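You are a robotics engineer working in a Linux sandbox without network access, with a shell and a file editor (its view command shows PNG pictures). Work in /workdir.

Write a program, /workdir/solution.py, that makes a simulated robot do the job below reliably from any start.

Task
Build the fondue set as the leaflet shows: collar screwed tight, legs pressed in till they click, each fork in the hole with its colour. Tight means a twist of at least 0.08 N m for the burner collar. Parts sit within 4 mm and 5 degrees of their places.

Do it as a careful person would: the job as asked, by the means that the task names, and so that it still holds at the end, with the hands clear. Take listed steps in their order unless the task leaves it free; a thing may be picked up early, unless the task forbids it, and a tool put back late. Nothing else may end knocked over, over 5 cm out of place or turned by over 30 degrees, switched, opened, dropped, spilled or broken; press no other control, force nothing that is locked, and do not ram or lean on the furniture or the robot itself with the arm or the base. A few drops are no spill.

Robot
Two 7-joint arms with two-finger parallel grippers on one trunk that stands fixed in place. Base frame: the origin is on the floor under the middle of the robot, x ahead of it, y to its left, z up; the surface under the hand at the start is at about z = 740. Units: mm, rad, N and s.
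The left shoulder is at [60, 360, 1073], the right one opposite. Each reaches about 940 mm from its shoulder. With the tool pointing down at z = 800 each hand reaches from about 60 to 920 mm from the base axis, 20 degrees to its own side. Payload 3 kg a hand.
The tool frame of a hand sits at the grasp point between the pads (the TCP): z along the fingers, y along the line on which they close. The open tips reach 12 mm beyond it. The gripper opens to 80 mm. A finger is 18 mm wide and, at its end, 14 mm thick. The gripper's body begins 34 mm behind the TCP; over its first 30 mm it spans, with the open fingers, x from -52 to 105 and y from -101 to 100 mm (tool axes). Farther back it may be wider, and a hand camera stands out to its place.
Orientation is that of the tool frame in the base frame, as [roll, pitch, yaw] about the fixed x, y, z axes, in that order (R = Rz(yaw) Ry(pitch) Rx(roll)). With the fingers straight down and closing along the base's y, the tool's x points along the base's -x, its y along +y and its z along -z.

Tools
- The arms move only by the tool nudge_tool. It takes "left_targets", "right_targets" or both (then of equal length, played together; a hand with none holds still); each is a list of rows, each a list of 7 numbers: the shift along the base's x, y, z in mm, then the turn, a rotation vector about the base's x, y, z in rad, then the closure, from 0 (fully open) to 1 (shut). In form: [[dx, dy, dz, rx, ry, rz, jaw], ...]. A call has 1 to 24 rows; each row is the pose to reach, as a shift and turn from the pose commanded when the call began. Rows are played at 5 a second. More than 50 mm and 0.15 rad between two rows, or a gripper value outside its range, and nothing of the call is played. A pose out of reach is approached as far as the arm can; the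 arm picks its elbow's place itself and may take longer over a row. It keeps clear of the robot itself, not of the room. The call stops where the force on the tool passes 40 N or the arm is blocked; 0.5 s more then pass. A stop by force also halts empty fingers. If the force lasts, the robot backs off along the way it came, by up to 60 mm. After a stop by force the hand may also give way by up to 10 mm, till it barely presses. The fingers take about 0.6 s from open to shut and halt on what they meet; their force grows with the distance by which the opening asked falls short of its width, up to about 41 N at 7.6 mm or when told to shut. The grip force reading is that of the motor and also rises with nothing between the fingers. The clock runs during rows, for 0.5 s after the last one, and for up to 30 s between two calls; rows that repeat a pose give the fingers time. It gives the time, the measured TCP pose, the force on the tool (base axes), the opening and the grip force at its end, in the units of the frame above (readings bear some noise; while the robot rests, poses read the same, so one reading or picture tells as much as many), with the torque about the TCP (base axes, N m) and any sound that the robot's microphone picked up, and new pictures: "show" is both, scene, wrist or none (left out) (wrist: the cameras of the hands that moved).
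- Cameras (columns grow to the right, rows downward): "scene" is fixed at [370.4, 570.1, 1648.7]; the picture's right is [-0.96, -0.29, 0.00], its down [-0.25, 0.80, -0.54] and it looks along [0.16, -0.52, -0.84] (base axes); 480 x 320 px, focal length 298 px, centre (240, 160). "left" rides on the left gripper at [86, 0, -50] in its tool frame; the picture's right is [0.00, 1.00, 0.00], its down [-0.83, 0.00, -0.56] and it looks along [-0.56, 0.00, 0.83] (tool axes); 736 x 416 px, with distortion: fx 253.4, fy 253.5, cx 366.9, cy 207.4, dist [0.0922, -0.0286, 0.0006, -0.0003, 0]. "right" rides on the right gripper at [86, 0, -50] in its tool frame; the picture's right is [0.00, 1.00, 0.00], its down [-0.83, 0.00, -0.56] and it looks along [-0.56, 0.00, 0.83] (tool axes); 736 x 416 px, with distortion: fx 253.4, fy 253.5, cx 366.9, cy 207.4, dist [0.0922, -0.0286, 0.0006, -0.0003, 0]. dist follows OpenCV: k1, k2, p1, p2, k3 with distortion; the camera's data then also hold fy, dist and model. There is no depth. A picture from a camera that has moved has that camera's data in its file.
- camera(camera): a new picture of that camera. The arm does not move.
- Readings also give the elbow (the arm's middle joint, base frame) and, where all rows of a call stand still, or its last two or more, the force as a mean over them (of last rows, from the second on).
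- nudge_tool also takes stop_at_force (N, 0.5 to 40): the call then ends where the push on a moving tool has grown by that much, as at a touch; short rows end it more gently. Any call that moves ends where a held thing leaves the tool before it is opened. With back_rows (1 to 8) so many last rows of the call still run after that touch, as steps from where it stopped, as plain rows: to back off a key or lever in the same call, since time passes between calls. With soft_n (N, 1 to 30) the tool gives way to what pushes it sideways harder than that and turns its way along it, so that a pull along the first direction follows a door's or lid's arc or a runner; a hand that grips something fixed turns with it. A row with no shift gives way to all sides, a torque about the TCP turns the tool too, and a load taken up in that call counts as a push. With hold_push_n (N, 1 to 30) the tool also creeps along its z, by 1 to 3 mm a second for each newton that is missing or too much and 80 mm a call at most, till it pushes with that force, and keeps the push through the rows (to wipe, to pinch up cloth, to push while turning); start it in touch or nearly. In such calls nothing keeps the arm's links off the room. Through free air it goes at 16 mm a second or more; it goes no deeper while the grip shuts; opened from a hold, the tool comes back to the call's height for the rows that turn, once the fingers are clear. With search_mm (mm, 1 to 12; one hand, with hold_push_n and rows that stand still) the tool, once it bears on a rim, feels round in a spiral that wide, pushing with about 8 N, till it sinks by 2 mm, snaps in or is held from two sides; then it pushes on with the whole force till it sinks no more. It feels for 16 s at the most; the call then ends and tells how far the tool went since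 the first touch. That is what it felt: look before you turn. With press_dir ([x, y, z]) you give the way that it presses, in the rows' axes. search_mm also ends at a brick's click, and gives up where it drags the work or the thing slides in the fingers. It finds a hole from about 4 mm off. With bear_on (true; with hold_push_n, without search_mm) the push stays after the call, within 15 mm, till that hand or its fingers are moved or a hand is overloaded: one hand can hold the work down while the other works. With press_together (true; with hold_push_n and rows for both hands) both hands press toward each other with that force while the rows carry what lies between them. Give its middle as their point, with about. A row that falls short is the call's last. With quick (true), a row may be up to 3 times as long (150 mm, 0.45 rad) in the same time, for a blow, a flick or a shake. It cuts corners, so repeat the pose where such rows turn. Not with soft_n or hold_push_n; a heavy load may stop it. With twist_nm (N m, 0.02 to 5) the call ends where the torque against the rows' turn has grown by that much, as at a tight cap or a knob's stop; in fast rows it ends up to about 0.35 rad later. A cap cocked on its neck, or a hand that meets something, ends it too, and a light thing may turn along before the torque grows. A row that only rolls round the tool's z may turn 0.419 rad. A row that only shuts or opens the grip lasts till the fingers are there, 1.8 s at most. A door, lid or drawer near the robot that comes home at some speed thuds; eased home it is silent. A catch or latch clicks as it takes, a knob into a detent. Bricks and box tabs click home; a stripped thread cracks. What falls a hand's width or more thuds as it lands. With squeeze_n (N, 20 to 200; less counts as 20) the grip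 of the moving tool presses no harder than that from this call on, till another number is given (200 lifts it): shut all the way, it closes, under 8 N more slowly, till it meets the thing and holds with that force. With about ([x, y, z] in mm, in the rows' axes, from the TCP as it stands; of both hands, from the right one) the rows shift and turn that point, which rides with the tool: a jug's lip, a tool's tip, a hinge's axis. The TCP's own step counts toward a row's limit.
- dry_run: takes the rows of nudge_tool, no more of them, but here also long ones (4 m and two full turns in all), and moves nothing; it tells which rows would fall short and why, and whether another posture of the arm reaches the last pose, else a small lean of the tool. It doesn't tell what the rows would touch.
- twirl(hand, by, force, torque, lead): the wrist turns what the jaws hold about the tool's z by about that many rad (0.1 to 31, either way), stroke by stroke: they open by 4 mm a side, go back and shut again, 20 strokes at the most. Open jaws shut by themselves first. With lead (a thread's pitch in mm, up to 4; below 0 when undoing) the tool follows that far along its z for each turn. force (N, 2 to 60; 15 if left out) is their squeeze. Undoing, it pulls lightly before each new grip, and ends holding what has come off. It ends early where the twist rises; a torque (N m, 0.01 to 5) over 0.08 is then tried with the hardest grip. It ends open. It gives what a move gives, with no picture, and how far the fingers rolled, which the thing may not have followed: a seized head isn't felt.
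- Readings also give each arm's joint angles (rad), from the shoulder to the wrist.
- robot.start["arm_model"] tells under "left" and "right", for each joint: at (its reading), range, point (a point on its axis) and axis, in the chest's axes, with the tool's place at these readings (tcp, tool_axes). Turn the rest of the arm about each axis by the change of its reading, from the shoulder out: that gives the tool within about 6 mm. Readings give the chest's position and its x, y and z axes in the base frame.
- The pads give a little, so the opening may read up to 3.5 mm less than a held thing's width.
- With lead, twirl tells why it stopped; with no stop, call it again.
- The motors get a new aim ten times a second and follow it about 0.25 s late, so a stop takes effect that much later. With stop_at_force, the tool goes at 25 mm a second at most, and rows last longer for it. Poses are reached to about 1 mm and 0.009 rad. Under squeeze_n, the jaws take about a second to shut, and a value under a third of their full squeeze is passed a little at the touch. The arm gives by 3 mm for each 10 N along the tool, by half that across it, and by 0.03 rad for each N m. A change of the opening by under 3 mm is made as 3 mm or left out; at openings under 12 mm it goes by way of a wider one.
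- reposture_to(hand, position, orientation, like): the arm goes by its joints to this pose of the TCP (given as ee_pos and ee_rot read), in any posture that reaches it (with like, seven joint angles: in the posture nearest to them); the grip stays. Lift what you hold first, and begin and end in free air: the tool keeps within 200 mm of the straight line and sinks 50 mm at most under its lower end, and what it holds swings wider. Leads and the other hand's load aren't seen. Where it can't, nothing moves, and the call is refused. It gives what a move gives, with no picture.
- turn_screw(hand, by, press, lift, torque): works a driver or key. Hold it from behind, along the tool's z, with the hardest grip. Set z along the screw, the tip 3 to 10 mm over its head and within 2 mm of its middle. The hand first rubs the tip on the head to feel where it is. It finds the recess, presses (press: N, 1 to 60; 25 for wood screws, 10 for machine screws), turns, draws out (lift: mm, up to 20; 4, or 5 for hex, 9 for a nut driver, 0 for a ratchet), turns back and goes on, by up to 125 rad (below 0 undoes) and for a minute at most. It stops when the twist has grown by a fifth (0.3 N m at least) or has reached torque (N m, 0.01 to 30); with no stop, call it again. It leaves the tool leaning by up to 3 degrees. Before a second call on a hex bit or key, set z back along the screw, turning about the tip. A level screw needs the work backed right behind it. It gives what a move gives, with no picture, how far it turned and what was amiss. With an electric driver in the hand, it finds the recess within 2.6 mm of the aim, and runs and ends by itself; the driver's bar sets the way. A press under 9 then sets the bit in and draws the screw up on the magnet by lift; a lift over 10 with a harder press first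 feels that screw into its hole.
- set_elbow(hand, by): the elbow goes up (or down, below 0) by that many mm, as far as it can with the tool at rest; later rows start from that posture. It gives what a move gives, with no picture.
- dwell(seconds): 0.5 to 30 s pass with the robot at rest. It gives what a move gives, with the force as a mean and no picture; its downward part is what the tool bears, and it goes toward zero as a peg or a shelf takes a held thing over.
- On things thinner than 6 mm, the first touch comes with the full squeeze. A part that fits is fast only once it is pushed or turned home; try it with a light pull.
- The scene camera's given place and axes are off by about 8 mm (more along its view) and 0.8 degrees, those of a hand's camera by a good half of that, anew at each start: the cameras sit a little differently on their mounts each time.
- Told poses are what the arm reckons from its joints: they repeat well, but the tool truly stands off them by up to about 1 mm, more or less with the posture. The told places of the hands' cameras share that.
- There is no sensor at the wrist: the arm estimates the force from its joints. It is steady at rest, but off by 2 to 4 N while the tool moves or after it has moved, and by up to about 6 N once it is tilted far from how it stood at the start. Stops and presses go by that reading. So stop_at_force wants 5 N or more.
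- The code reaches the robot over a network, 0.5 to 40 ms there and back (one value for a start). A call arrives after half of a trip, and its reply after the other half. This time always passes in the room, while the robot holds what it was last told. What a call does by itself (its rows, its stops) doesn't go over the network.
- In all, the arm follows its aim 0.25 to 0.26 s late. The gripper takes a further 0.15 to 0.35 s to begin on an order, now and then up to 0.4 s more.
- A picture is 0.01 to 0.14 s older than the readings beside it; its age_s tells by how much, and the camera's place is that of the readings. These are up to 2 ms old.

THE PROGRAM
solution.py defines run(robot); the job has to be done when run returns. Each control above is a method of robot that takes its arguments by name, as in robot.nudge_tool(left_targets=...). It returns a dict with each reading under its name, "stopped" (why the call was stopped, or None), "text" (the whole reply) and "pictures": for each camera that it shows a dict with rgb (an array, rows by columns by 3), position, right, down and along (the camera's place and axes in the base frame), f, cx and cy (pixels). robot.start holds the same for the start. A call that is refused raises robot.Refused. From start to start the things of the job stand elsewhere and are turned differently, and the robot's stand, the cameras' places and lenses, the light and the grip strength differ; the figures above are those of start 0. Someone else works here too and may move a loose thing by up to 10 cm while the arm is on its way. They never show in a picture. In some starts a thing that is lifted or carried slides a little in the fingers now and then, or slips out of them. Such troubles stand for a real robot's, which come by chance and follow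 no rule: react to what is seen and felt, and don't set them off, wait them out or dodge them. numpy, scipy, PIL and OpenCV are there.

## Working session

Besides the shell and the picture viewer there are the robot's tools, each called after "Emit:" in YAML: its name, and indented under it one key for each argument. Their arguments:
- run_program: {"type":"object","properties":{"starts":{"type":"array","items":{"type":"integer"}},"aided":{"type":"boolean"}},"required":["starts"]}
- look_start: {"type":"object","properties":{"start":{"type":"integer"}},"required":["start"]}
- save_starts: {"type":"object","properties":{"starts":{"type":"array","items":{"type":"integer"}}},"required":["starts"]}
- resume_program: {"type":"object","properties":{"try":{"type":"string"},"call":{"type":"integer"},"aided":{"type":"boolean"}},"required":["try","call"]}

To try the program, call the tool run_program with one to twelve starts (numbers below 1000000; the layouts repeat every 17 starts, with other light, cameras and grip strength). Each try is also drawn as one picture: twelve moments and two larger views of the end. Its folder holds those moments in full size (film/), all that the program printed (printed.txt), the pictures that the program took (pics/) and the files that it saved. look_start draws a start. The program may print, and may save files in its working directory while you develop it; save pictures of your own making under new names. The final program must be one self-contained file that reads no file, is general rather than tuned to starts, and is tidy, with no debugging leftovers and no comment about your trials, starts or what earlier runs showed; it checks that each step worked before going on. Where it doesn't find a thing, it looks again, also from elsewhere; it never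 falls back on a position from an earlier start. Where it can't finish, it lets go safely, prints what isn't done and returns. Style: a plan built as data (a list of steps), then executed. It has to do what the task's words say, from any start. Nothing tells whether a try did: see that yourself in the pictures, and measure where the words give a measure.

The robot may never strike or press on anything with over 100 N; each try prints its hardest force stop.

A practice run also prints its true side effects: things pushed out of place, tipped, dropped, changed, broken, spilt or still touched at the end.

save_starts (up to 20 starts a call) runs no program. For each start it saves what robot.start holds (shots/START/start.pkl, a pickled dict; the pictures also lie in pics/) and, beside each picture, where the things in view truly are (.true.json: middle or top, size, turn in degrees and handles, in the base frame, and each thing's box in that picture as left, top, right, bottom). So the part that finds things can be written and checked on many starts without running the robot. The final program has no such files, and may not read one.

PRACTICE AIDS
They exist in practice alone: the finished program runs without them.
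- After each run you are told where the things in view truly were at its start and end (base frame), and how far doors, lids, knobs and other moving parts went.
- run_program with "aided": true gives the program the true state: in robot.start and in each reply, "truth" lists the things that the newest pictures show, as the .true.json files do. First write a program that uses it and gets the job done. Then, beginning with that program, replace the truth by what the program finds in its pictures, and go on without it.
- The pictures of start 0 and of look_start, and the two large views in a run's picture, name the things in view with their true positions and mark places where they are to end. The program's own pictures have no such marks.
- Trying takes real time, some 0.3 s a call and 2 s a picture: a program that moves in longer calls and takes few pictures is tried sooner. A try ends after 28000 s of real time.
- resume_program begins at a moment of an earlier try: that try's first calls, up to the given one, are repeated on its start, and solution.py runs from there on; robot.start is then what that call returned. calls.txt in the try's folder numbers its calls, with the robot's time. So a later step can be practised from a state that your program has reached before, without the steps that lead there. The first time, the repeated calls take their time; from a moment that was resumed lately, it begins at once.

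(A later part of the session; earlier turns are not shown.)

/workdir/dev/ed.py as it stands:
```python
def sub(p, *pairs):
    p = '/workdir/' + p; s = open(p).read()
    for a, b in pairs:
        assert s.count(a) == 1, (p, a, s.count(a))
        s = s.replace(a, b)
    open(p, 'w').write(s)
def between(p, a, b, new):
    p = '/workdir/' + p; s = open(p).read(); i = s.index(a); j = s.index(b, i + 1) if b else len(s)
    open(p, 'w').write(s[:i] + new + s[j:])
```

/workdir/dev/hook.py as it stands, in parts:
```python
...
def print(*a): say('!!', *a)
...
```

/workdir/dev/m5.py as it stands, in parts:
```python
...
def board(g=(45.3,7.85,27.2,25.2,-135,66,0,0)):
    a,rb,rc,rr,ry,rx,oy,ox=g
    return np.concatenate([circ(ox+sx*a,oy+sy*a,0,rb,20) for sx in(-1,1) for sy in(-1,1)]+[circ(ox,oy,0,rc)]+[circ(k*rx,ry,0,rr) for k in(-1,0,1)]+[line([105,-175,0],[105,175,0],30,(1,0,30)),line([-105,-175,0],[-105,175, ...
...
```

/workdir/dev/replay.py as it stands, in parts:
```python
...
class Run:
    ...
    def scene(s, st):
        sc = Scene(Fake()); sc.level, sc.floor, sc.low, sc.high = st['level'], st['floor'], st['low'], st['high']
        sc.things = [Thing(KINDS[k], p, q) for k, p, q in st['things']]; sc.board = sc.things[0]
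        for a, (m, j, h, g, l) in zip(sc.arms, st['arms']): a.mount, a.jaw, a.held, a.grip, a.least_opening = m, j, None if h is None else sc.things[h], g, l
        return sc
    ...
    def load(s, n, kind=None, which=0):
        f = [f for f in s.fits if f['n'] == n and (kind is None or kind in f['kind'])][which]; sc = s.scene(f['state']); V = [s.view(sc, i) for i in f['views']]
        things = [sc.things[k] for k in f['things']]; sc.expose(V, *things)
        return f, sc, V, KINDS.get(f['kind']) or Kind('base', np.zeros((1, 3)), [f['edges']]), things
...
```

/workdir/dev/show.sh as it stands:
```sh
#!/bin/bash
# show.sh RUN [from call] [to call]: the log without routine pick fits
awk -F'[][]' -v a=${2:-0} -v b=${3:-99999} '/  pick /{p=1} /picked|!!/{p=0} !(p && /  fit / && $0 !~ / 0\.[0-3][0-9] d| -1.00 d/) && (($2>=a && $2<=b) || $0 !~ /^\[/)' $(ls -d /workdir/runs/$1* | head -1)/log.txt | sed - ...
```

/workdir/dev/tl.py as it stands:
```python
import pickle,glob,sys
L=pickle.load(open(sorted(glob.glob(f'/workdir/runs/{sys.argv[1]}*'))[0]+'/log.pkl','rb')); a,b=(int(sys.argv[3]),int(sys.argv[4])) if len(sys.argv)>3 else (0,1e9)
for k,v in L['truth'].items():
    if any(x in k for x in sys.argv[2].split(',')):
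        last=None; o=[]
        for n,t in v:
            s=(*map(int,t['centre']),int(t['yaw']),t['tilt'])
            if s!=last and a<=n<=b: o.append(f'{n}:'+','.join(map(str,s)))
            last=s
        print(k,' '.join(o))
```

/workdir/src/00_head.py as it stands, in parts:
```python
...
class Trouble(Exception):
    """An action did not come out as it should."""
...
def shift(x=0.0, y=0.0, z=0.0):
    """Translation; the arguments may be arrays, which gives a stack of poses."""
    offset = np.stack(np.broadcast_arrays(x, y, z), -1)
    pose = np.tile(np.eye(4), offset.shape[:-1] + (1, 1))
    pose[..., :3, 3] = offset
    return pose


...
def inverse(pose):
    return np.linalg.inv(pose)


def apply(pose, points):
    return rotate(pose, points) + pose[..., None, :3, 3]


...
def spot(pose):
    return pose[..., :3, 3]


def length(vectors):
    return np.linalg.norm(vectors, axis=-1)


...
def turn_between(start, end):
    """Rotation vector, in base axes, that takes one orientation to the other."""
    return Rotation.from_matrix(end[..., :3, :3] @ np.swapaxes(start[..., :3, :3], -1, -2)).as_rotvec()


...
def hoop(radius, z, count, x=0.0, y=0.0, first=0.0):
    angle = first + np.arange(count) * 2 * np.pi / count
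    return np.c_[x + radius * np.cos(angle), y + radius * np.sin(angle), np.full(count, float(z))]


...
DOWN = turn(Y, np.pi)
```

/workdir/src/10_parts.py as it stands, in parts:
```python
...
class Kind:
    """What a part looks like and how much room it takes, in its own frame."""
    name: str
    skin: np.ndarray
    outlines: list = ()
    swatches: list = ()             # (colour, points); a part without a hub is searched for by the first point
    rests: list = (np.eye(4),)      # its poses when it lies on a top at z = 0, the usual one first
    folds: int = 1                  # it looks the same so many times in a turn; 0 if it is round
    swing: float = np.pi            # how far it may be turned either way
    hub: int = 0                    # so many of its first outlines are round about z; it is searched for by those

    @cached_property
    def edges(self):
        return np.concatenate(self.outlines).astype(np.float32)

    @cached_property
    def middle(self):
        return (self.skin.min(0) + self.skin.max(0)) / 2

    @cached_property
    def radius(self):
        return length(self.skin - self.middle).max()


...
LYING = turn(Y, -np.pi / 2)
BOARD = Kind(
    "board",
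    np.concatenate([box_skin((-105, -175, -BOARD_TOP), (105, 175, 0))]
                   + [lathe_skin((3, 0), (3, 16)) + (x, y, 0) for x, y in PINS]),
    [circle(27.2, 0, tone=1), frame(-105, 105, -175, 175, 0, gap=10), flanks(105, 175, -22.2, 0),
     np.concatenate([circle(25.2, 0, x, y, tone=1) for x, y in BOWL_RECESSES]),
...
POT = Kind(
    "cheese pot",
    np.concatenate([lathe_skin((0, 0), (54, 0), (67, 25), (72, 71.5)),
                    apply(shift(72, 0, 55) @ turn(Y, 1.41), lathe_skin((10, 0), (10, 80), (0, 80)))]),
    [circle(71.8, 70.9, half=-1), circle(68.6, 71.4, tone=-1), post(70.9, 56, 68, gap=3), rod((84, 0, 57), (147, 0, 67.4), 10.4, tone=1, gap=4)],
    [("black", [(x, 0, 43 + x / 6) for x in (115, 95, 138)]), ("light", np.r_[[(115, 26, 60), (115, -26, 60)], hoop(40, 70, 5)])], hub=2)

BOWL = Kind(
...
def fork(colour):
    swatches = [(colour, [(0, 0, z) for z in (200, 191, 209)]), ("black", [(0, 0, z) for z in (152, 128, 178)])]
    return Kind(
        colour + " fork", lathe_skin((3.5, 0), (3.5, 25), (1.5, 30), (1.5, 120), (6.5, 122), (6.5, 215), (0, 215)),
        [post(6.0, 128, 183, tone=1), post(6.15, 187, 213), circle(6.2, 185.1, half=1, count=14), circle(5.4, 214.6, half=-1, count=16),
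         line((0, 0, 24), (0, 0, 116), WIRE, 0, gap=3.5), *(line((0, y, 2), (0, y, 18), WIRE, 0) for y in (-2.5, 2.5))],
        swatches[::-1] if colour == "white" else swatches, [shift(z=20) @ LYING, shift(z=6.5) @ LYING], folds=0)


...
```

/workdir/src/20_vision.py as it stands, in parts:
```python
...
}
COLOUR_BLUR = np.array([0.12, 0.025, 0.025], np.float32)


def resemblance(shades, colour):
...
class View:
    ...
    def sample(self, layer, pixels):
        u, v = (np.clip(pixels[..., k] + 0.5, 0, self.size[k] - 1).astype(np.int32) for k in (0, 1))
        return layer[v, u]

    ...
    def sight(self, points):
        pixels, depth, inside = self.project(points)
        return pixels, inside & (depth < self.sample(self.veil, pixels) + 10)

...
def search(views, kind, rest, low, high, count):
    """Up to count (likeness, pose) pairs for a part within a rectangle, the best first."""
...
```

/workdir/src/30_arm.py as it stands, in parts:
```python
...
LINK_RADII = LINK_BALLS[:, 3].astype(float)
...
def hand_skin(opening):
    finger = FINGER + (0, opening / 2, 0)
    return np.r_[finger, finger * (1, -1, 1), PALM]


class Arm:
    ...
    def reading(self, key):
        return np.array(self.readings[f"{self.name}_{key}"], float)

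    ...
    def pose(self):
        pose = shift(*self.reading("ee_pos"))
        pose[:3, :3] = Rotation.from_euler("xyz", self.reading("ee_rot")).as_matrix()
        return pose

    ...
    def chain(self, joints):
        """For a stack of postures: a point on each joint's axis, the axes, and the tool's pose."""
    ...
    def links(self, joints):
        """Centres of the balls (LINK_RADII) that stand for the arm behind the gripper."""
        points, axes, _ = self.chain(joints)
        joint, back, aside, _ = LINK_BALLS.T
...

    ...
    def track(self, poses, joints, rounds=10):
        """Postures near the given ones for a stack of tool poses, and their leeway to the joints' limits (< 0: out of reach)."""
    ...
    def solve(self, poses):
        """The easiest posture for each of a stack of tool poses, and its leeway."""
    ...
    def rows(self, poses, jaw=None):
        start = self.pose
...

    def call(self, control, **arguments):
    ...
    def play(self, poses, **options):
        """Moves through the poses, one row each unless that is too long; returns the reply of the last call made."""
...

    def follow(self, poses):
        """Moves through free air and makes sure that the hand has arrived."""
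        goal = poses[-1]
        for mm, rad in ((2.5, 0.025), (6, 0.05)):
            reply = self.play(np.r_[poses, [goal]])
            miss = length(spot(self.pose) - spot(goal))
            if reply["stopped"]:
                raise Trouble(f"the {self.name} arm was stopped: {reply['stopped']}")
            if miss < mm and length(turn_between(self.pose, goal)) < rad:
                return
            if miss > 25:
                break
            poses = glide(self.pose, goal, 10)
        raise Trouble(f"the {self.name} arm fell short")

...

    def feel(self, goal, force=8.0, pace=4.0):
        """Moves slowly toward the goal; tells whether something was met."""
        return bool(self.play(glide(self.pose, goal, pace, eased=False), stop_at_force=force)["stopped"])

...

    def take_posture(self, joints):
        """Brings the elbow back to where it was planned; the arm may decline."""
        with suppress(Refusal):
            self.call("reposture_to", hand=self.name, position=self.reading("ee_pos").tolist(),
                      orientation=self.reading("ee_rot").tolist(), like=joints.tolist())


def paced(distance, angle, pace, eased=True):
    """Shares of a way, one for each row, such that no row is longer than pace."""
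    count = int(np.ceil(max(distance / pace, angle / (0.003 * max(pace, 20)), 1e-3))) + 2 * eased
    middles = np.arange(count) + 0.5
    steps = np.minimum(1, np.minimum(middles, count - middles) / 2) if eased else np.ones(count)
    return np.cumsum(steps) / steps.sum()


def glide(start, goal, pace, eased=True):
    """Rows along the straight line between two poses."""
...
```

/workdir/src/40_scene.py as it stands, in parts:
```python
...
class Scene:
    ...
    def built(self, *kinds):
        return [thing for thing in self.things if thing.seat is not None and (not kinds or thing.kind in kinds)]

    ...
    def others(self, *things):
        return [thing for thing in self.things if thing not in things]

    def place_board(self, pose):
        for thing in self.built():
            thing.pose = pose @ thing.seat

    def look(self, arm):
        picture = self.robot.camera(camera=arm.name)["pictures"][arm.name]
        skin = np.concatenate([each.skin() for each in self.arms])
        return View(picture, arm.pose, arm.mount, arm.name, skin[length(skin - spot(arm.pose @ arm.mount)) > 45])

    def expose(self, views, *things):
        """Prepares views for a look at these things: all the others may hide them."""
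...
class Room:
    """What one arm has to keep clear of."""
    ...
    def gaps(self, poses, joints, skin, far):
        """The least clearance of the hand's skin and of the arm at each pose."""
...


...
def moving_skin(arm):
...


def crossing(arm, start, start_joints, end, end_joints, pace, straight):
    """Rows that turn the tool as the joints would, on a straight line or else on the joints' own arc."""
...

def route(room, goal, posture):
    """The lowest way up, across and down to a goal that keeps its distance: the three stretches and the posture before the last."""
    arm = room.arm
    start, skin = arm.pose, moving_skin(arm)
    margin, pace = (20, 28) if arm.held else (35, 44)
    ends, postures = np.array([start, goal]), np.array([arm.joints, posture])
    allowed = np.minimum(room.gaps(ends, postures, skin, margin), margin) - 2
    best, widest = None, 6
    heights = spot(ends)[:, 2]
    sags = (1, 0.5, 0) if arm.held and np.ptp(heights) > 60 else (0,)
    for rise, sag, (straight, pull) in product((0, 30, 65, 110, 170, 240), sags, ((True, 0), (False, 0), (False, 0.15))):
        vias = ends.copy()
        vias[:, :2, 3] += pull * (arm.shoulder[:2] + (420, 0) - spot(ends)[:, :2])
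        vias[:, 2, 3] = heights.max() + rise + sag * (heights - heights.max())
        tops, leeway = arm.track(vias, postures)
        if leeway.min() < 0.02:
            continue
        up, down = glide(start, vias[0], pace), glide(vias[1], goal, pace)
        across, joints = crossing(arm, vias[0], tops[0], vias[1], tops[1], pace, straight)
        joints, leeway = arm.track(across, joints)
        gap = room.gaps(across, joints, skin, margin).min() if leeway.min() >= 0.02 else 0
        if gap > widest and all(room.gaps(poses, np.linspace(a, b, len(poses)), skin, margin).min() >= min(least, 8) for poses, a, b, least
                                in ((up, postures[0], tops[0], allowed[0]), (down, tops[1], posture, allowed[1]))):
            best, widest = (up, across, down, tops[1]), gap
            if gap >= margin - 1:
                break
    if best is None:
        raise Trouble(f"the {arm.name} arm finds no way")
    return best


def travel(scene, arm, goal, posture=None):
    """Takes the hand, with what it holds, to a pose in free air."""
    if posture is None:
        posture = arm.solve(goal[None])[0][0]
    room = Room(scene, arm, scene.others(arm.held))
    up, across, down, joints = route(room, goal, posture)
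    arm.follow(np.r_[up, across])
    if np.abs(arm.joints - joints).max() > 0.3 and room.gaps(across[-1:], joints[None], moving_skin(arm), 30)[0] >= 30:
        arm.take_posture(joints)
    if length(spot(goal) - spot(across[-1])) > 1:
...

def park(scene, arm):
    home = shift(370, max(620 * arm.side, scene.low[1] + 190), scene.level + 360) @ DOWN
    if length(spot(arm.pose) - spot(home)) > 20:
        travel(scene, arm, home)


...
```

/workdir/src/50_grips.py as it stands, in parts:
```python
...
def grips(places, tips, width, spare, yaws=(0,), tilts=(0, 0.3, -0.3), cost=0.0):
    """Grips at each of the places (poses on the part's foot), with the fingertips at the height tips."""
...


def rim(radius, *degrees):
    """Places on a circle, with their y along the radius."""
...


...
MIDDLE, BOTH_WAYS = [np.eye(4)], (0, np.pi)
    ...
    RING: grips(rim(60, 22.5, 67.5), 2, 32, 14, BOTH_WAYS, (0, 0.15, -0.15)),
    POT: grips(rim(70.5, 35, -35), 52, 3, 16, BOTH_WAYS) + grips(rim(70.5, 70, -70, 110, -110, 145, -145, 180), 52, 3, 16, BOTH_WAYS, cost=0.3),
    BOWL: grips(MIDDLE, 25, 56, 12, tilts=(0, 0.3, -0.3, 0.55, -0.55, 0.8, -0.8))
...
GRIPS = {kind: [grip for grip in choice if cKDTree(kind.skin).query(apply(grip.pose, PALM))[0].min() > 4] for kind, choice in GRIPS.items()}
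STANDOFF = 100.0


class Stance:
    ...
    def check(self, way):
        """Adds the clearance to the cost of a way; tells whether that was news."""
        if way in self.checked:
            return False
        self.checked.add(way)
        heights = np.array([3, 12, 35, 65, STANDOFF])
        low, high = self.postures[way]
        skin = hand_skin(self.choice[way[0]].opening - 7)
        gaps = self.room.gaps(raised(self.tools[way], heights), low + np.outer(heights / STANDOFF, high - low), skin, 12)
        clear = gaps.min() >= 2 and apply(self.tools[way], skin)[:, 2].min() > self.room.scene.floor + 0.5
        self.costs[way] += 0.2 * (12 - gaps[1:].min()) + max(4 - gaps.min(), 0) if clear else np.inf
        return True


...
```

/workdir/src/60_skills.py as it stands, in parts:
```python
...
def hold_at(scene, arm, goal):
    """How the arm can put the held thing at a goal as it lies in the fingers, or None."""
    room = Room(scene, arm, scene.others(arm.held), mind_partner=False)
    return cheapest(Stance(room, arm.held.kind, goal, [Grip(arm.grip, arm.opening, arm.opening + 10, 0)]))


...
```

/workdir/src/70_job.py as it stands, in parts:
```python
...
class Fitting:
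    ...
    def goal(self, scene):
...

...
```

```bash
cd /workdir; dev/show.sh 023_start2 750 772 | grep -v ' fit ' | cut -c1-190; python3 dev/tl.py 023_start2 'green dipping' 750 772;  dev/show.sh 023_start11 146 160 | grep -v ' fit ' | cut -c1-190; dev/show.sh 023_start11 405 450 | grep -vE ' fit |no hand' | cut -c1-190; python3 - <<'E'
import pickle,numpy as np
out=[]
for s in (2,4,9,12):
    reads=pickle.load(open(f'/workdir/runs/023_start{s}/log.pkl','rb'))['reads']; L=[l.split() for l in open(f'/workdir/runs/023_start{s}/calls.txt')]
    for a,b in zip(L,L[1:]):
        n=int(b[0])
        if b[-1]=='reposture_to' and n in reads and n-1 in reads:
            out.append((max(np.abs(np.subtract(reads[n][h+'_joint angles'],reads[n-1][h+'_joint angles'])).max() for h in('left','right')),float(b[1])-float(a[1])))
out.sort(); print([(round(float(a),2),round(b,1)) for a,b in out[::7]+out[-8:]])
E
```

```text
[755] picked: op 10.6 F [-3.9 0.6 -1.2] M [-0.03 -0.4 -0.03]
[756] l {} [530.6 327.5 804.8] F [-0.6 -1.6 -2.5] op 0.0 | stopped in row 6 (left hand): the held thing left the tool; the commanded pose is now the measured one
[756] !! mishap: it slipped out of the fingers
[759] search green fork 1 [0.6]
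[759] search green fork 1 [0.54]
[759] found again green fork [618.1 300.4 760.4] lean 90
[759] pick left [618. 300. 760.] cost 1.7 grip [4. 0. 204.] z [-0.96 0. -0.28] q [-0.14 0.13 0.24 2.67 0.32 0.07 -0.52]
[769] picked: op 10.7 F [-3.4 2. -1.3] M [-0.08 -0.41 0.03]
[771] GRIP changed [-0.26 0.1 -0.05] [0.02 -4.1 0.12] op 10.7
[771] insert
green dipping fork 755:621,299,760,-107,90 756:620,300,760,-107,90 770:620,299,794,-107,90 772:609,283,1065,-125,84
[150] picked: op 52.7 F [1.3 -0.4 0.6] M [-0.11 0.31 0.09]
[151] r {} [842.7 -81.8 814.8] F [2.4 -0.3 0.3] op 39.1 | stopped in row 6 (right hand): the held thing left the tool; the commanded pose is now the measured one
[151] !! mishap: it slipped out of the fingers
[155] search pickle bowl 1 [0.75]
[155] found again pickle bowl [824.8 52.3 761.4] lean 0
[155] pick left [825. 52. 761.] cost 4.3 grip [0. 26. 41.] z [-0.3 0. -0.96] q [0.38 0.94 0.02 1.19 0.14 0.73 -0.49]
[411] picked: op 5.0 F [1.2 0.5 6.5] M [0.17 0.18 -0.15]
[412] r {} [517.2 -130.9 816.2] F [2. 0.2 -0.2] op 0.0 | stopped in row 6 (right hand): the held thing left the tool; the commanded pose is now the measured one
[412] !! mishap: it slipped out of the fingers
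[415] search pickle bowl 1 [0.76]
[415] found again pickle bowl [512.8 -120.2 761.4] lean 0
[415] pick right [513. -120. 761.] cost 1.0 grip [0. 26. 39.] z [0. 0. -1.] q [0.54 0.2 0. 2.38 -0. 0.56 -0.25]
[424] picked: op 4.7 F [1. -0.8 5.1] M [-0.23 -0.13 -0.13]
[427] GRIP changed [-0.88 0.61 -2.19] [-5.17 0.28 -1.71] op 4.6
[427] insert
[437] r {'stop_at_force': 7} [713.5 -250.3 794.5] F [1.2 -0.5 0.7] op 3.8 | stopped in row 10 
[437] inserted at [-0.88 -1.06 0.46] F [1.2 -0.5 0.7]
[440] === 12 pickle bowl t=864 real=1211
[440] pick left [825. 53. 761.] cost 1.9 grip [0. 0. 39.] z [0.3 0. -0.96] q [0.33 1.03 0.03 1.02 0.22 0.87 -0.82]
[448] !! mishap: it is not where it was
[450] search pickle bowl 1 [0.75]
[450] found again pickle bowl [841.4 -85.2 761.4] lean 0
[(0.0, 1.2), (0.23, 1.3), (0.29, 1.2), (0.3, 1.2), (0.34, 1.3), (0.35, 1.3), (0.36, 1.4), (0.38, 1.4), (0.42, 1.5), (0.45, 1.5), (0.49, 1.5), (0.51, 1.6), (0.54, 1.6), (0.55, 1.6), (0.61, 1.8), (0.65, 1.8), (0.69, 2.6), (0.73, 1.9), (0.79, 2.1), (0.84, 2.1), (0.96, 2.3), (1.08, 2.5), (2.44, 5.2), (1.49, 3.2), (1.69, 3.7), (1.77, 3.9), (2.44, 5.2), (2.44, 4.7), (2.59, 4.9), (2.67, 5.1), (2.76, 8.0)]
```

```bash
cd /workdir; cat > dev/gaps.py <<'E'
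# gaps.py RUN from to : nearest things to hand and links at the end of each call (state from the last fit before)
from replay import *
R=Run(sys.argv[1]); a,b=int(sys.argv[2]),int(sys.argv[3]); reads=R.log['reads']
for n in range(a,b+1):
    if n not in reads: continue
    sc=R.scene([f for f in R.fits if f['n']<=n][-1]['state']); prev=reads[max(k for k in reads if k<n)]; sc.arms[0].readings.update(reads[n])
    for arm in sc.arms:
        q0=np.array(prev[arm.name+'_joint angles'])
        if np.abs(q0-arm.joints).max()<.003: continue
        Q=np.linspace(q0,arm.joints,12); P=arm.chain(Q)[2]; P=P@inverse(P[-1])@arm.pose
        pts=apply(P,hand_skin(arm.opening)); L=arm.links(Q); o=[]
        for t in sc.others(arm.held):
            T=cKDTree(t.cloud); h=T.query(pts)[0].min(1); l=T.query(L)[0]-LINK_RADII
            if h.min()<15: o.append(f'hand-{t.kind.name} {h.min():.0f}@{h.argmin()} end {h[-1]:.0f}')
            if l.min()<25: o.append(f'link{l.min(0).argmin()}-{t.kind.name} {l.min():.0f}@{l.min(1).argmin()} end {l[-1].min():.0f}')
        print(n,arm.name[0],spot(arm.pose).round(),arm.joints,'; '.join(o))
E
cd dev; python3 gaps.py 023_start6 394 404; cd ..; awk -F'[][]' '$2>=394 && $2<=404' runs/023_start6/log.txt | grep -v ' fit ' | cut -c1-200
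```

```text
394 l [ 779.   38. 1019.] [ 0.34  0.76  0.21  1.14 -0.43  1.11 -2.03] 
395 l [ 606. -203. 1019.] [ 0.69  0.8   0.28  1.06 -0.51  1.23 -1.78] 
396 l [ 606. -202.  850.] [ 0.72  0.98  0.2   1.17 -0.55  0.94 -1.68] 
398 l [ 605. -202.  811.] [ 0.73  1.05  0.19  1.15 -0.56  0.9  -1.67] hand-pot ring 13@8 end 14
401 l [ 606. -202.  871.] [ 0.72  0.95  0.21  1.17 -0.54  0.98 -1.7 ] 
402 l [538.  33. 936.] [ 0.53  0.26  0.12  2.11 -0.39  0.79 -1.1 ] hand-cheese pot 0@9 end 39
403 l [ 448.  345. 1024.] [ 0.24 -0.43 -0.16  2.63 -0.24  0.95 -0.7 ] 
404 l [ 370.  620. 1101.] [-0.18 -0.52 -0.46  2.46 -0.24  1.17 -0.5 ] 
[400] !! mishap: the board is not where it was
```

```bash
cd /workdir/dev; cat > t29.py <<'E'
from replay import *
R=Run('023_start6'); reads=R.log['reads']; n,st=R.log['states']['r400']; sc=R.scene(st); sc.arms[0].readings.update(reads[401]); arm=sc.arms[0]; arm.held.pose=arm.pose@inverse(arm.grip)
for t,l in zip(sc.things,st['lost']): t.lost=l
home=shift(370,620,sc.level+360)@DOWN
for things in (sc.others(arm.held), [t for t in sc.others(arm.held) if t.seat is None]):
    room=Room(sc,arm,things); up,ac,dn,j=route(room,home,arm.solve(home[None])[0][0]); print(spot(up).round().tolist(), spot(ac)[::3].round().tolist())
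E
python3 t29.py
```

```text
[[606.0, -202.0, 876.0], [606.0, -202.0, 894.0], [606.0, -202.0, 917.0], [606.0, -202.0, 939.0], [606.0, -202.0, 962.0], [606.0, -202.0, 980.0], [606.0, -202.0, 985.0]] [[604.0, -197.0, 986.0], [588.0, -142.0, 994.0], [571.0, -82.0, 1002.0], [554.0, -22.0, 1011.0], [537.0, 38.0, 1019.0], [519.0, 98.0, 1027.0], [502.0, 159.0, 1036.0], [485.0, 219.0, 1044.0], [468.0, 279.0, 1053.0], [450.0, 339.0, 1061.0], [433.0, 399.0, 1069.0], [416.0, 460.0, 1078.0], [399.0, 520.0, 1086.0], [381.0, 580.0, 1095.0], [370.0, 620.0, 1100.0]]
[[606.0, -202.0, 871.0], [606.0, -202.0, 871.0], [606.0, -202.0, 871.0]] [[604.0, -198.0, 872.0], [589.0, -144.0, 887.0], [572.0, -85.0, 903.0], [555.0, -26.0, 920.0], [538.0, 33.0, 936.0], [521.0, 91.0, 953.0], [505.0, 150.0, 969.0], [488.0, 209.0, 985.0], [471.0, 268.0, 1002.0], [454.0, 326.0, 1018.0], [437.0, 385.0, 1035.0], [420.0, 444.0, 1051.0], [404.0, 503.0, 1067.0], [387.0, 561.0, 1084.0], [371.0, 615.0, 1099.0]]
```

```bash
cd /workdir; dev/show.sh 023_start1 68 112 | grep -v -- '-1.00' | cut -c1-190 | head -30; python3 dev/tl.py 023_start1 'burner bowl,fondue' 66 105; grep -h twirl runs/023_start[258]/log.txt | cut -c1-420
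```

```text
[70] fit burner bowl x1 0.72 d [-0.01 0.04 0.02] [-0.1 0. -0.1]
[70] fit burner bowl x1 0.72 d [-0.03 0.04 0.05] [-0.1 0. -0.1]
[70] fit board x1 0.66 d [-0.08 0.11 -0.1 ] [0.1 -0.1 0.1]
[70] fit base x1 0.66 d [-0. -0. -0.03] [0. -0. 0.]
[72] r {'stop_at_force': 7} [559.9 9.9 790.8] F [-1. 0.2 -2.9] op 52.3 | stopped in row 4 
[73] r {'hold_push_n': 8, 'search_mm': 5, 'press_dir': [0, 0, -1]} [558.5 5.3 780.3] F [7.9 2.4 5.6] op 51.7 | the right tool went since the first touch: [-1.6, -4.8, -0.3]
[73] inserted at [-0.77 -4.22 0.3 ] F [7.9 2.4 5.6]
[77] fit burner bowl x1 0.67 d [-0.49 -3.98 -0.01] [0.2 -0.4 -0.7]
[79] fit burner bowl x2 0.66 d [-0.69 -4.29 0.42] [0.1 0.1 -0.5]
[84] fit burner bowl x3 0.67 d [-0.75 -4.31 0.49] [0.1 0.1 -0.5]
[84] !! mishap: it does not sit right
[84] pick left [530. 6. 767.] cost 0.6 grip [0. 0. 27.] z [0. -0. -1.] q [0.62 0.44 -0. 1.98 -0. 0.72 0.08]
[97] picked: op 52.4 F [-0.8 0.9 2.3] M [-0.1 -0.22 -0.11]
[99] fit burner bowl x1 0.58 d [0.08 0.32 0.04] [0.2 -0.1 -0.3]
[99] fit burner bowl x1 0.58 d [0.05 0.32 0.12] [0.2 1.2 -0.4]
[99] insert
[101] fit burner bowl x1 0.63 d [0.06 0.14 -0. ] [0.2 0.1 -0.8]
[101] fit burner bowl x1 0.60 d [-0.07 0.14 0.11] [0.1 1.3 -0.1]
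[104] fit burner bowl x1 0.57 d [0.04 0.08 0.01] [-0.1 -0. -0.3]
[104] fit burner bowl x1 0.58 d [0.06 0.07 0.03] [-0.2 -0.1 -0.4]
[104] fit board x1 0.69 d [0.25 -2.86 0.32] [-0. -0. 0.2]
[104] fit base x1 0.69 d [0. -0.13 0.08] [-0. -0. 0.]
[107] fit burner bowl x1 0.56 d [0.01 0.03 0.02] [-0.1 -0. -0.1]
[107] fit burner bowl x1 0.56 d [0.01 0.02 0.04] [-0.1 -0.1 -0.2]
[107] fit board x1 0.69 d [0.13 -0.13 0.06] [-0. -0.1 0. ]
[107] fit base x1 0.69 d [0.01 -0.01 0.01] [-0. -0. 0.]
[109] l {'stop_at_force': 7} [560.5 5.6 781.5] F [-0.8 -0.5 1. ] op 52.4 | stopped in row 9 
[109] inserted at [0.23 -0.78 0.25] F [-0.8 -0.5 1. ]
[112] fit burner bowl x1 0.46 d [0.05 0.51 0.17] [-0. 0.3 -1.2]
[112] === 1 fuel cup t=252 real=466
fondue board 73:560,6,761,-90,0
burner bowl 66:531,11,824,-91,0 68:531,10,786,-91,0 71:532,10,783,-91,1 72:532,10,777,-91,1 73:530,5,767,-90,0 97:530,6,767,-90,0 98:530,6,802,-90,0 100:531,9,824,-90,0 102:531,10,785,-91,0 105:532,6,787,-91,0
[119]   twirl r {'by': 22, 'force': 20, 'torque': 0.15, 'lead': 3} [661.4   7.1 798.6] F [-0.3  0.6 -1.2] op 70.9 | fingers rolled: 8.587 / strokes: 5 / stopped: the twist at the wrist rose to the torque asked for
[120]   twirl r {'by': 22, 'force': 20, 'torque': 0.15, 'lead': 3} [661.2   7.2 798.5] F [ 0.   0.4 -0.8] op 71.0 | fingers rolled: 0.0 / strokes: 2 / stopped: the twist at the wrist rose to the torque asked for
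[130]   twirl r {'by': 22, 'force': 20, 'torque': 0.15, 'lead': 3} [651.1   8.2 800. ] F [-0.5 -0.8  0.1] op 73.7 | fingers rolled: 8.587 / strokes: 5 / stopped: the twist at the wrist rose to the torque asked for
[131]   twirl r {'by': 22, 'force': 20, 'torque': 0.15, 'lead': 3} [651.8   7.8 800.1] F [0.7 1.  1.7] op 71.8 | fingers rolled: 0.035 / strokes: 2 / stopped: the twist at the wrist rose to the torque asked for
[124]   twirl r {'by': 22, 'force': 20, 'torque': 0.15, 'lead': 3} [ 663.2 -150.6  798.6] F [0.2 0.5 1.3] op 73.3 | fingers rolled: 9.879 / strokes: 6 / stopped: the twist at the wrist rose to the torque asked for
[125]   twirl r {'by': 22, 'force': 20, 'torque': 0.15, 'lead': 3} [ 663.4 -151.1  798.3] F [-0.3 -0.6  0.8] op 73.7 | fingers rolled: 0.035 / strokes: 2 / stopped: the twist at the wrist rose to the torque asked for
```

```bash
cd /workdir; n=$(grep 'fit red fork x2' runs/023_start7/log.txt | tail -1 | awk -F'[][]' '{print $2}'); m=$(grep 'fit blue fork x2' runs/023_start7/log.txt | tail -1 | awk -F'[][]' '{print $2}'); ALL=1 S=640 C=2 FULL=1 python3 dev/replay.py 023_start7 $m:blue $n:red
```

```text
(no output)
```

View /workdir/tmp/a.png

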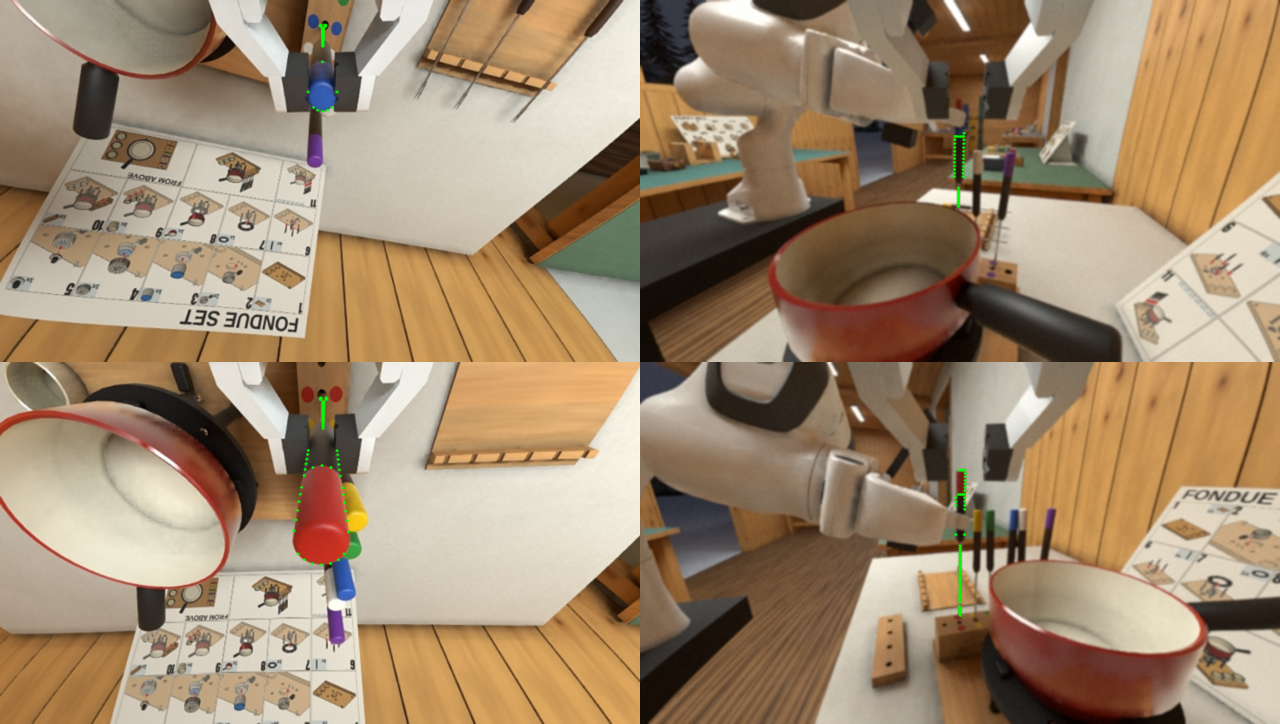

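```bash
cd /workdir; cat > dev/merits.py <<'E'
import glob,sys,re,numpy as np,collections
S=collections.defaultdict(list)
for d in glob.glob(f'/workdir/runs/{sys.argv[1]}_*'):
    phase=part=None; k=0
    L=open(d+'/log.txt').read().split('\n')
    for l,nx in zip(L,L[1:]):
        m=re.search(r'=== \d+ (.*) t=',l)
        if m: part=m.group(1)
        if '  pick ' in l: phase='look'; seen=[]
        elif 'picked' in l: phase='lift'
        elif l.endswith('insert'): phase='ins'
        elif 'inserted' in l: phase='conf'
        elif '!!' in l or 'set down' in l: phase=None
        m=re.search(r'\[(\d+)\] +fit (.*) x(\d) (\S+)',l)
        if m and phase and part:
            n,kind,v,x=m.groups(); name=part.split()[-1] if 'rail' not in part else 'rail'; name='burner' if part=='burner bowl' else name
            if kind==part and phase=='look':
                if n not in seen: seen.append(n); S[name,f'look{len(seen)}'].append(float(x))
            elif kind==part: S[name,phase+v].append(float(x))
            elif kind in('base','board'): S[name,kind+v].append(float(x))
for name in dict.fromkeys(k[0] for k in S):
    print(name,' | '.join(f"{p} {np.mean(np.array(v)<0)*100:.0f}%- ".replace(' 0%- ',' ')+'/'.join(f'{100*q:.0f}' for q in np.percentile([x for x in v if x>=0] or [0],[0,10,50])) for (k,p),v in sorted(S.items()) if k==name and len(v)>3))
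E
python3 dev/merits.py 023; python3 dev/tl.py 023_start1 'yellow dipping' 430 700 | cut -c1-500; grep -E '  pick ' runs/023_start1/log.txt | awk -F'[][]' '$2>430' | sed -E 's/ +/ /g' | cut -c1-100
```

```text
burner base1 61/62/66 | board1 61/62/66 | conf1 46/53/62 | ins1 51/56/66 | lift1 55/58/70 | look1 56/64/69 | look2 6/64/67 | look3 61/63/68
cup base1 46/46/54 | board1 55/58/60 | conf1 76/77/83 | ins1 54/66/73 | lift1 52/60/71 | look1 74/76/80 | look2 4/61/76 | look3 58/66/72
collar base1 41/42/54 | board1 47/48/66 | ins1 64/68/74 | lift1 56/70/74 | look1 60/63/67 | look2 64/65/77 | look3 71/74/76
snuffer base1 32/34/52 | board1 61/61/71 | conf1 43/47/50 | ins1 49/52/58 | lift1 36/45/55 | look1 57/57/71 | look2 50/55/65 | look3 48/49/64
leg base1 59/62/70 | board1 59/62/70 | ins1 51/62/70 | lift1 15%- 36/53/67 | look1 55/59/67 | look2 53/60/70 | look3 48/57/73
ring base1 54/55/65 | board1 62/62/70 | conf1 53/53/57 | ins1 59/60/66 | lift1 64/64/70 | look1 74/77/82 | look2 68/70/75 | look3 58/63/68
pot base1 14%- 16/18/26 | board1 67/68/71 | conf1 17/75/79 | conf2 15/32/73 | conf3 13/31/75 | ins1 40/42/55 | lift1 25/41/50 | look1 77/80/84 | look2 61/69/75 | look3 51/55/68
bowl base1 22/42/56 | board1 22/42/56 | conf1 59/67/76 | ins1 47/50/57 | lift1 3%- 36/47/55 | look1 1/66/76 | look2 11/51/62 | look3 46/52/57
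rail base1 33/35/51 | board1 33/36/51 | conf1 66/67/72 | ins1 49/51/57 | lift1 50/52/66 | look1 74/76/80 | look2 56/57/75 | look3 47/49/65
fork base2 1%- 31/38/52 | base3 38/38/52 | board1 92%- 40/41/45 | ins1 10/31/42 | ins2 17/36/46 | ins3 14/18/43 | lift1 25/33/43 | look1 5/58/68 | look2 45/52/58 | look3 17/30/43
yellow dipping fork 574:589,431,762,-101,92 576:588,431,762,-102,92
[434] pick left [580. 374. 760.] cost 1.2 grip [ 4. 0. 153.] z [-0.96 0. -0.28] q [-0.21 0.15 0.19 2
[446] pick left [580. 374. 760.] cost 1.3 grip [ 4. 0. 138.] z [-0.96 0. -0.28] q [-0.18 0.18 0.16 2
[457] pick left [581. 374. 760.] cost 2.0 grip [ 4. 0. 204.] z [-0.96 0. -0.28] q [-0.43 0.06 0.44 2
[494] pick left [571. 307. 760.] cost 2.5 grip [ 4. 0. 204.] z [-0.96 0. -0.28] q [-0.05 0.03 0.18 2
[506] pick right [572. 306. 760.] cost 3.1 grip [ 4. 0. 204.] z [-0.96 0. -0.28] q [ 1.12 1.02 -0.09
[542] pick left [585. 408. 760.] cost 1.9 grip [ 4. 0. 204.] z [-0.96 0. -0.28] q [-0.54 0.07 0.47 2
[556] pick left [586. 408. 760.] cost 2.6 grip [ 4. 0. 204.] z [-0.96 0. -0.28] q [-0.54 0.07 0.47 2
[567] pick left [585. 408. 760.] cost 3.3 grip [ 10. 0. 200.] z [-0.96 0. -0.28] q [-0.44 0.06 0.37 
[601] pick left [568. 274. 760.] cost 1.8 grip [ 4. 0. 204.] z [-0.96 0. -0.28] q [ 0.25 0.04 -0.1 2
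[615] pick left [566. 273. 760.] cost 2.1 grip [ 10. 0. 200.] z [-0.96 0. -0.28] q [ 0.2 0.02 -0.05 
[628] pick right [563. 275. 760.] cost 2.0 grip [ 4. 0. 204.] z [-0.96 0. -0.28] q [ 1.13 0.88 -0.11
[671] pick left [590. 442. 760.] cost 0.4 grip [ 4. 0. 153.] z [-0.96 0. -0.28] q [-0.37 0.19 0.22 2
[681] pick left [589. 430. 760.] cost 0.4 grip [ 4. 0. 138.] z [-0.96 0. -0.28] q [-0.31 0.21 0.19 2
[694] pick left [589. 431. 760.] cost 1.2 grip [ 4. 0. 153.] z [-0.96 0. -0.28] q [-0.36 0.19 0.22 2
[732] pick left [577. 341. 760.] cost 0.6 grip [ 4. 0. 138.] z [-0.96 0. -0.28] q [-0.1 0.17 0.14 2.
[745] pick left [576. 342. 760.] cost 0.6 grip [ 4. 0. 153.] z [-0.96 0. -0.28] q [-0.1 0.14 0.14 2.
```

```bash
cd /workdir; cp -r src tmp/src_023; cd dev; python3 - <<'E'
from ed import *
# ---- vision: near limit
sub('src/20_vision.py', ('''        return pixels, inside & (depth < self.sample(self.veil, pixels) + 10)''',
 '''        return pixels, inside & (depth > NEAREST) & (depth < self.sample(self.veil, pixels) + 10)'''),
 ('''COLOUR_BLUR = np.array([0.12, 0.025, 0.025], np.float32)
''', '''COLOUR_BLUR = np.array([0.12, 0.025, 0.025], np.float32)
NEAREST = 35.0      # what is closer to a camera does not show properly
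'''))
sub('src/10_parts.py', ('''    hub: int = 0                    # so many of its first outlines are round about z; it is searched for by those
''', '''    hub: int = 0                    # so many of its first outlines are round about z; it is searched for by those
    awkward: bool = False           # it takes the other hand's camera to see how it lies in the fingers
'''), ('''("light", np.r_[[(115, 26, 60), (115, -26, 60)], hoop(40, 70, 5)])], hub=2)''', '''("light", np.r_[[(115, 26, 60), (115, -26, 60)], hoop(40, 70, 5)])],
    hub=2, awkward=True)'''),
 ('''shift(z=6.5) @ LYING], folds=0)''', '''shift(z=6.5) @ LYING], folds=0, awkward=True)'''))
# ---- arm
between('src/30_arm.py', '    def take_posture(self, joints):', '\n\ndef paced', '''    def take_posture(self, joints):
        """Moves the elbow while the tool stays about where it is; the arm may decline."""
        with suppress(Refusal):
            self.call("reposture_to", hand=self.name, position=self.reading("ee_pos").tolist(),
                      orientation=self.reading("ee_rot").tolist(), like=joints.tolist())
''')
# ---- scene
sub('src/40_scene.py', ('''        return [thing for thing in self.things if thing.seat is not None and (not kinds or thing.kind in kinds)]''',
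 '''        names = [kind.name for kind in kinds]
        return [thing for thing in self.things if thing.seat is not None and (not kinds or thing.kind.name in names)]'''),
 ('''        return [thing for thing in self.things if thing not in things]
''', '''        return [thing for thing in self.things if thing not in things and (thing.seat is not None or not thing.lost)]
'''),
 ('''            thing.pose = pose @ thing.seat
''', '''            thing.pose = pose @ thing.seat

    def add_to_board(self, thing, seat):
        """Notes that a thing is built in, and that the board's edges under it no longer show."""
        thing.pose, thing.seat, edges = self.board.pose @ seat, seat, self.board.kind.edges
        bare = cKDTree(apply(seat, thing.kind.skin)).query(edges[:, :3])[0] > 5
        self.board.kind = replace(BOARD, outlines=[edges[bare]])
'''))
between('src/40_scene.py', 'def route(room, goal, posture):', '\n\ndef park', '''def route(room, goal, posture):
    """The lowest way up, across and down to a goal that keeps its distance: poses, and a posture for each."""
    arm = room.arm
    start, skin = arm.pose, moving_skin(arm)
    margin, pace = (20, 28) if arm.held else (35, 44)
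    ends, postures = np.array([start, goal]), np.array([arm.joints, posture])
    allowed = np.minimum(room.gaps(ends, postures, skin, 10), 10) - 2
    best, widest = None, 6
    heights = spot(ends)[:, 2]
    sags = (1, 0.5, 0) if arm.held and np.ptp(heights) > 60 else (0,)
    for rise, sag, (straight, pull) in product((0, 30, 65, 110, 170, 240), sags, ((True, 0), (False, 0), (False, 0.15))):
        vias = ends.copy()
        vias[:, :2, 3] += pull * (arm.shoulder[:2] + (420, 0) - spot(ends)[:, :2])
        vias[:, 2, 3] = heights.max() + rise + sag * (heights - heights.max())
        tops, leeway = arm.track(vias, postures)
        if leeway.min() < 0.02:
            continue
        up, down = glide(start, vias[0], pace), glide(vias[1], goal, pace)
        rising, sinking = np.linspace(postures[0], tops[0], len(up)), np.linspace(tops[1], posture, len(down))
        across, joints = crossing(arm, vias[0], tops[0], vias[1], tops[1], pace, straight)
        joints, leeway = arm.track(across, joints)
        gap = room.gaps(across, joints, skin, margin).min() if leeway.min() >= 0.02 else 0
        if gap > widest and (np.array([room.gaps(*way, skin, 10).min() for way in ((up, rising), (down, sinking))]) >= allowed).all():
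            best, widest = (np.r_[up, across, down], np.r_[rising, joints, sinking]), gap
            if gap >= margin - 1:
                break
    if best is None:
        raise Trouble(f"the {arm.name} arm finds no way")
    return best


def mend_posture(room, planned):
    """Brings the elbow back to where it was planned, if there is room for the swing that this gives the tool."""
    arm, skin = room.arm, moving_skin(room.arm)
    planned = arm.track(arm.pose[None], planned[None], 4)[0][0]
    if np.abs(arm.joints - planned).max() > 0.25:
        points = apply(arm.chain(np.linspace(arm.joints, planned, 7))[2], skin)
        if length(points - points[0]).max() < room.gaps(arm.pose[None], arm.joints[None], skin, 45)[0] - 8:
            arm.take_posture(planned)
    return np.abs(arm.joints - planned).max() < 0.5


def travel(scene, arm, goal, posture=None):
    """Takes the hand, with what it holds, to a pose in free air. Where the arm strays from the plan, it plans anew."""
    if posture is None:
        posture = arm.solve(goal[None])[0][0]
    room = Room(scene, arm, scene.others(arm.held))
    for _ in range(4):
        poses, postures = route(room, goal, posture)
        swing = np.cumsum(np.abs(np.diff(postures, axis=0)).max(1))
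        *stretches, last = np.array_split(np.arange(len(poses)), np.searchsorted(swing, np.arange(0.6, swing[-1] - 0.15, 0.6)) + 1)
        if all(arm.reaches(poses[rows], 12, 0.1) and mend_posture(room, postures[rows[-1]]) for rows in stretches if len(rows)):
            if arm.reaches(np.r_[poses[last], [goal]], 12, 0.1):
                break
    if length(spot(goal) - spot(arm.pose)) > 20:
        raise Trouble(f"the {arm.name} arm fell short")
    mend_posture(room, posture)
    if not arm.is_at(goal, 2.5, 0.025):
        arm.move(goal, 10)
''')
between('src/30_arm.py', '    def follow(self, poses):', '    def feel(', '''    def is_at(self, pose, mm, rad):
        return length(spot(self.pose) - spot(pose)) < mm and length(turn_between(self.pose, pose)) < rad

    def reaches(self, poses, mm, rad):
        """Moves through free air; tells whether the hand has come that close to the last pose."""
        stopped = self.play(poses)["stopped"]
        if stopped:
            raise Trouble(f"the {self.name} arm was stopped: {stopped}")
        return self.is_at(poses[-1], mm, rad)

    def move(self, goal, pace=25.0):
        """Moves along a straight line and makes sure that the hand has arrived."""
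        if not any(self.reaches(np.r_[glide(self.pose, goal, pace), [goal]], mm, rad) for mm, rad in ((2.5, 0.025), (6, 0.05))):
            raise Trouble(f"the {self.name} arm fell short")

''')
# ---- grips
sub('src/50_grips.py', ('''    POT: grips(rim(70.5, 35, -35), 52, 3, 16, BOTH_WAYS) + grips(rim(70.5, 70, -70, 110, -110, 145, -145, 180), 52, 3, 16, BOTH_WAYS, cost=0.3),''',
 '''    POT: grips(rim(70.5, 45, -45), 52, 3, 16, BOTH_WAYS) + grips(rim(70.5, 67.5, -67.5, 112.5, -112.5, 135, -135, 180), 52, 3, 16, BOTH_WAYS, cost=0.3),'''),
 ('''hand_skin(self.choice[way[0]].opening - 7)''', '''hand_skin(self.choice[way[0]].width + LEAST_SPARE)'''),
 ('''STANDOFF = 100.0
''', '''STANDOFF = 100.0
LEAST_SPARE = 6.0       # by so much the fingers are wider open than the part, where there is no room for more
'''))
E
sed -i 's/Grip(arm.grip, arm.opening, arm.opening + 10, 0)/Grip(arm.grip, arm.opening - 2, arm.opening, 0)/' ../src/60_skills.py
```

```text
(no output)
```

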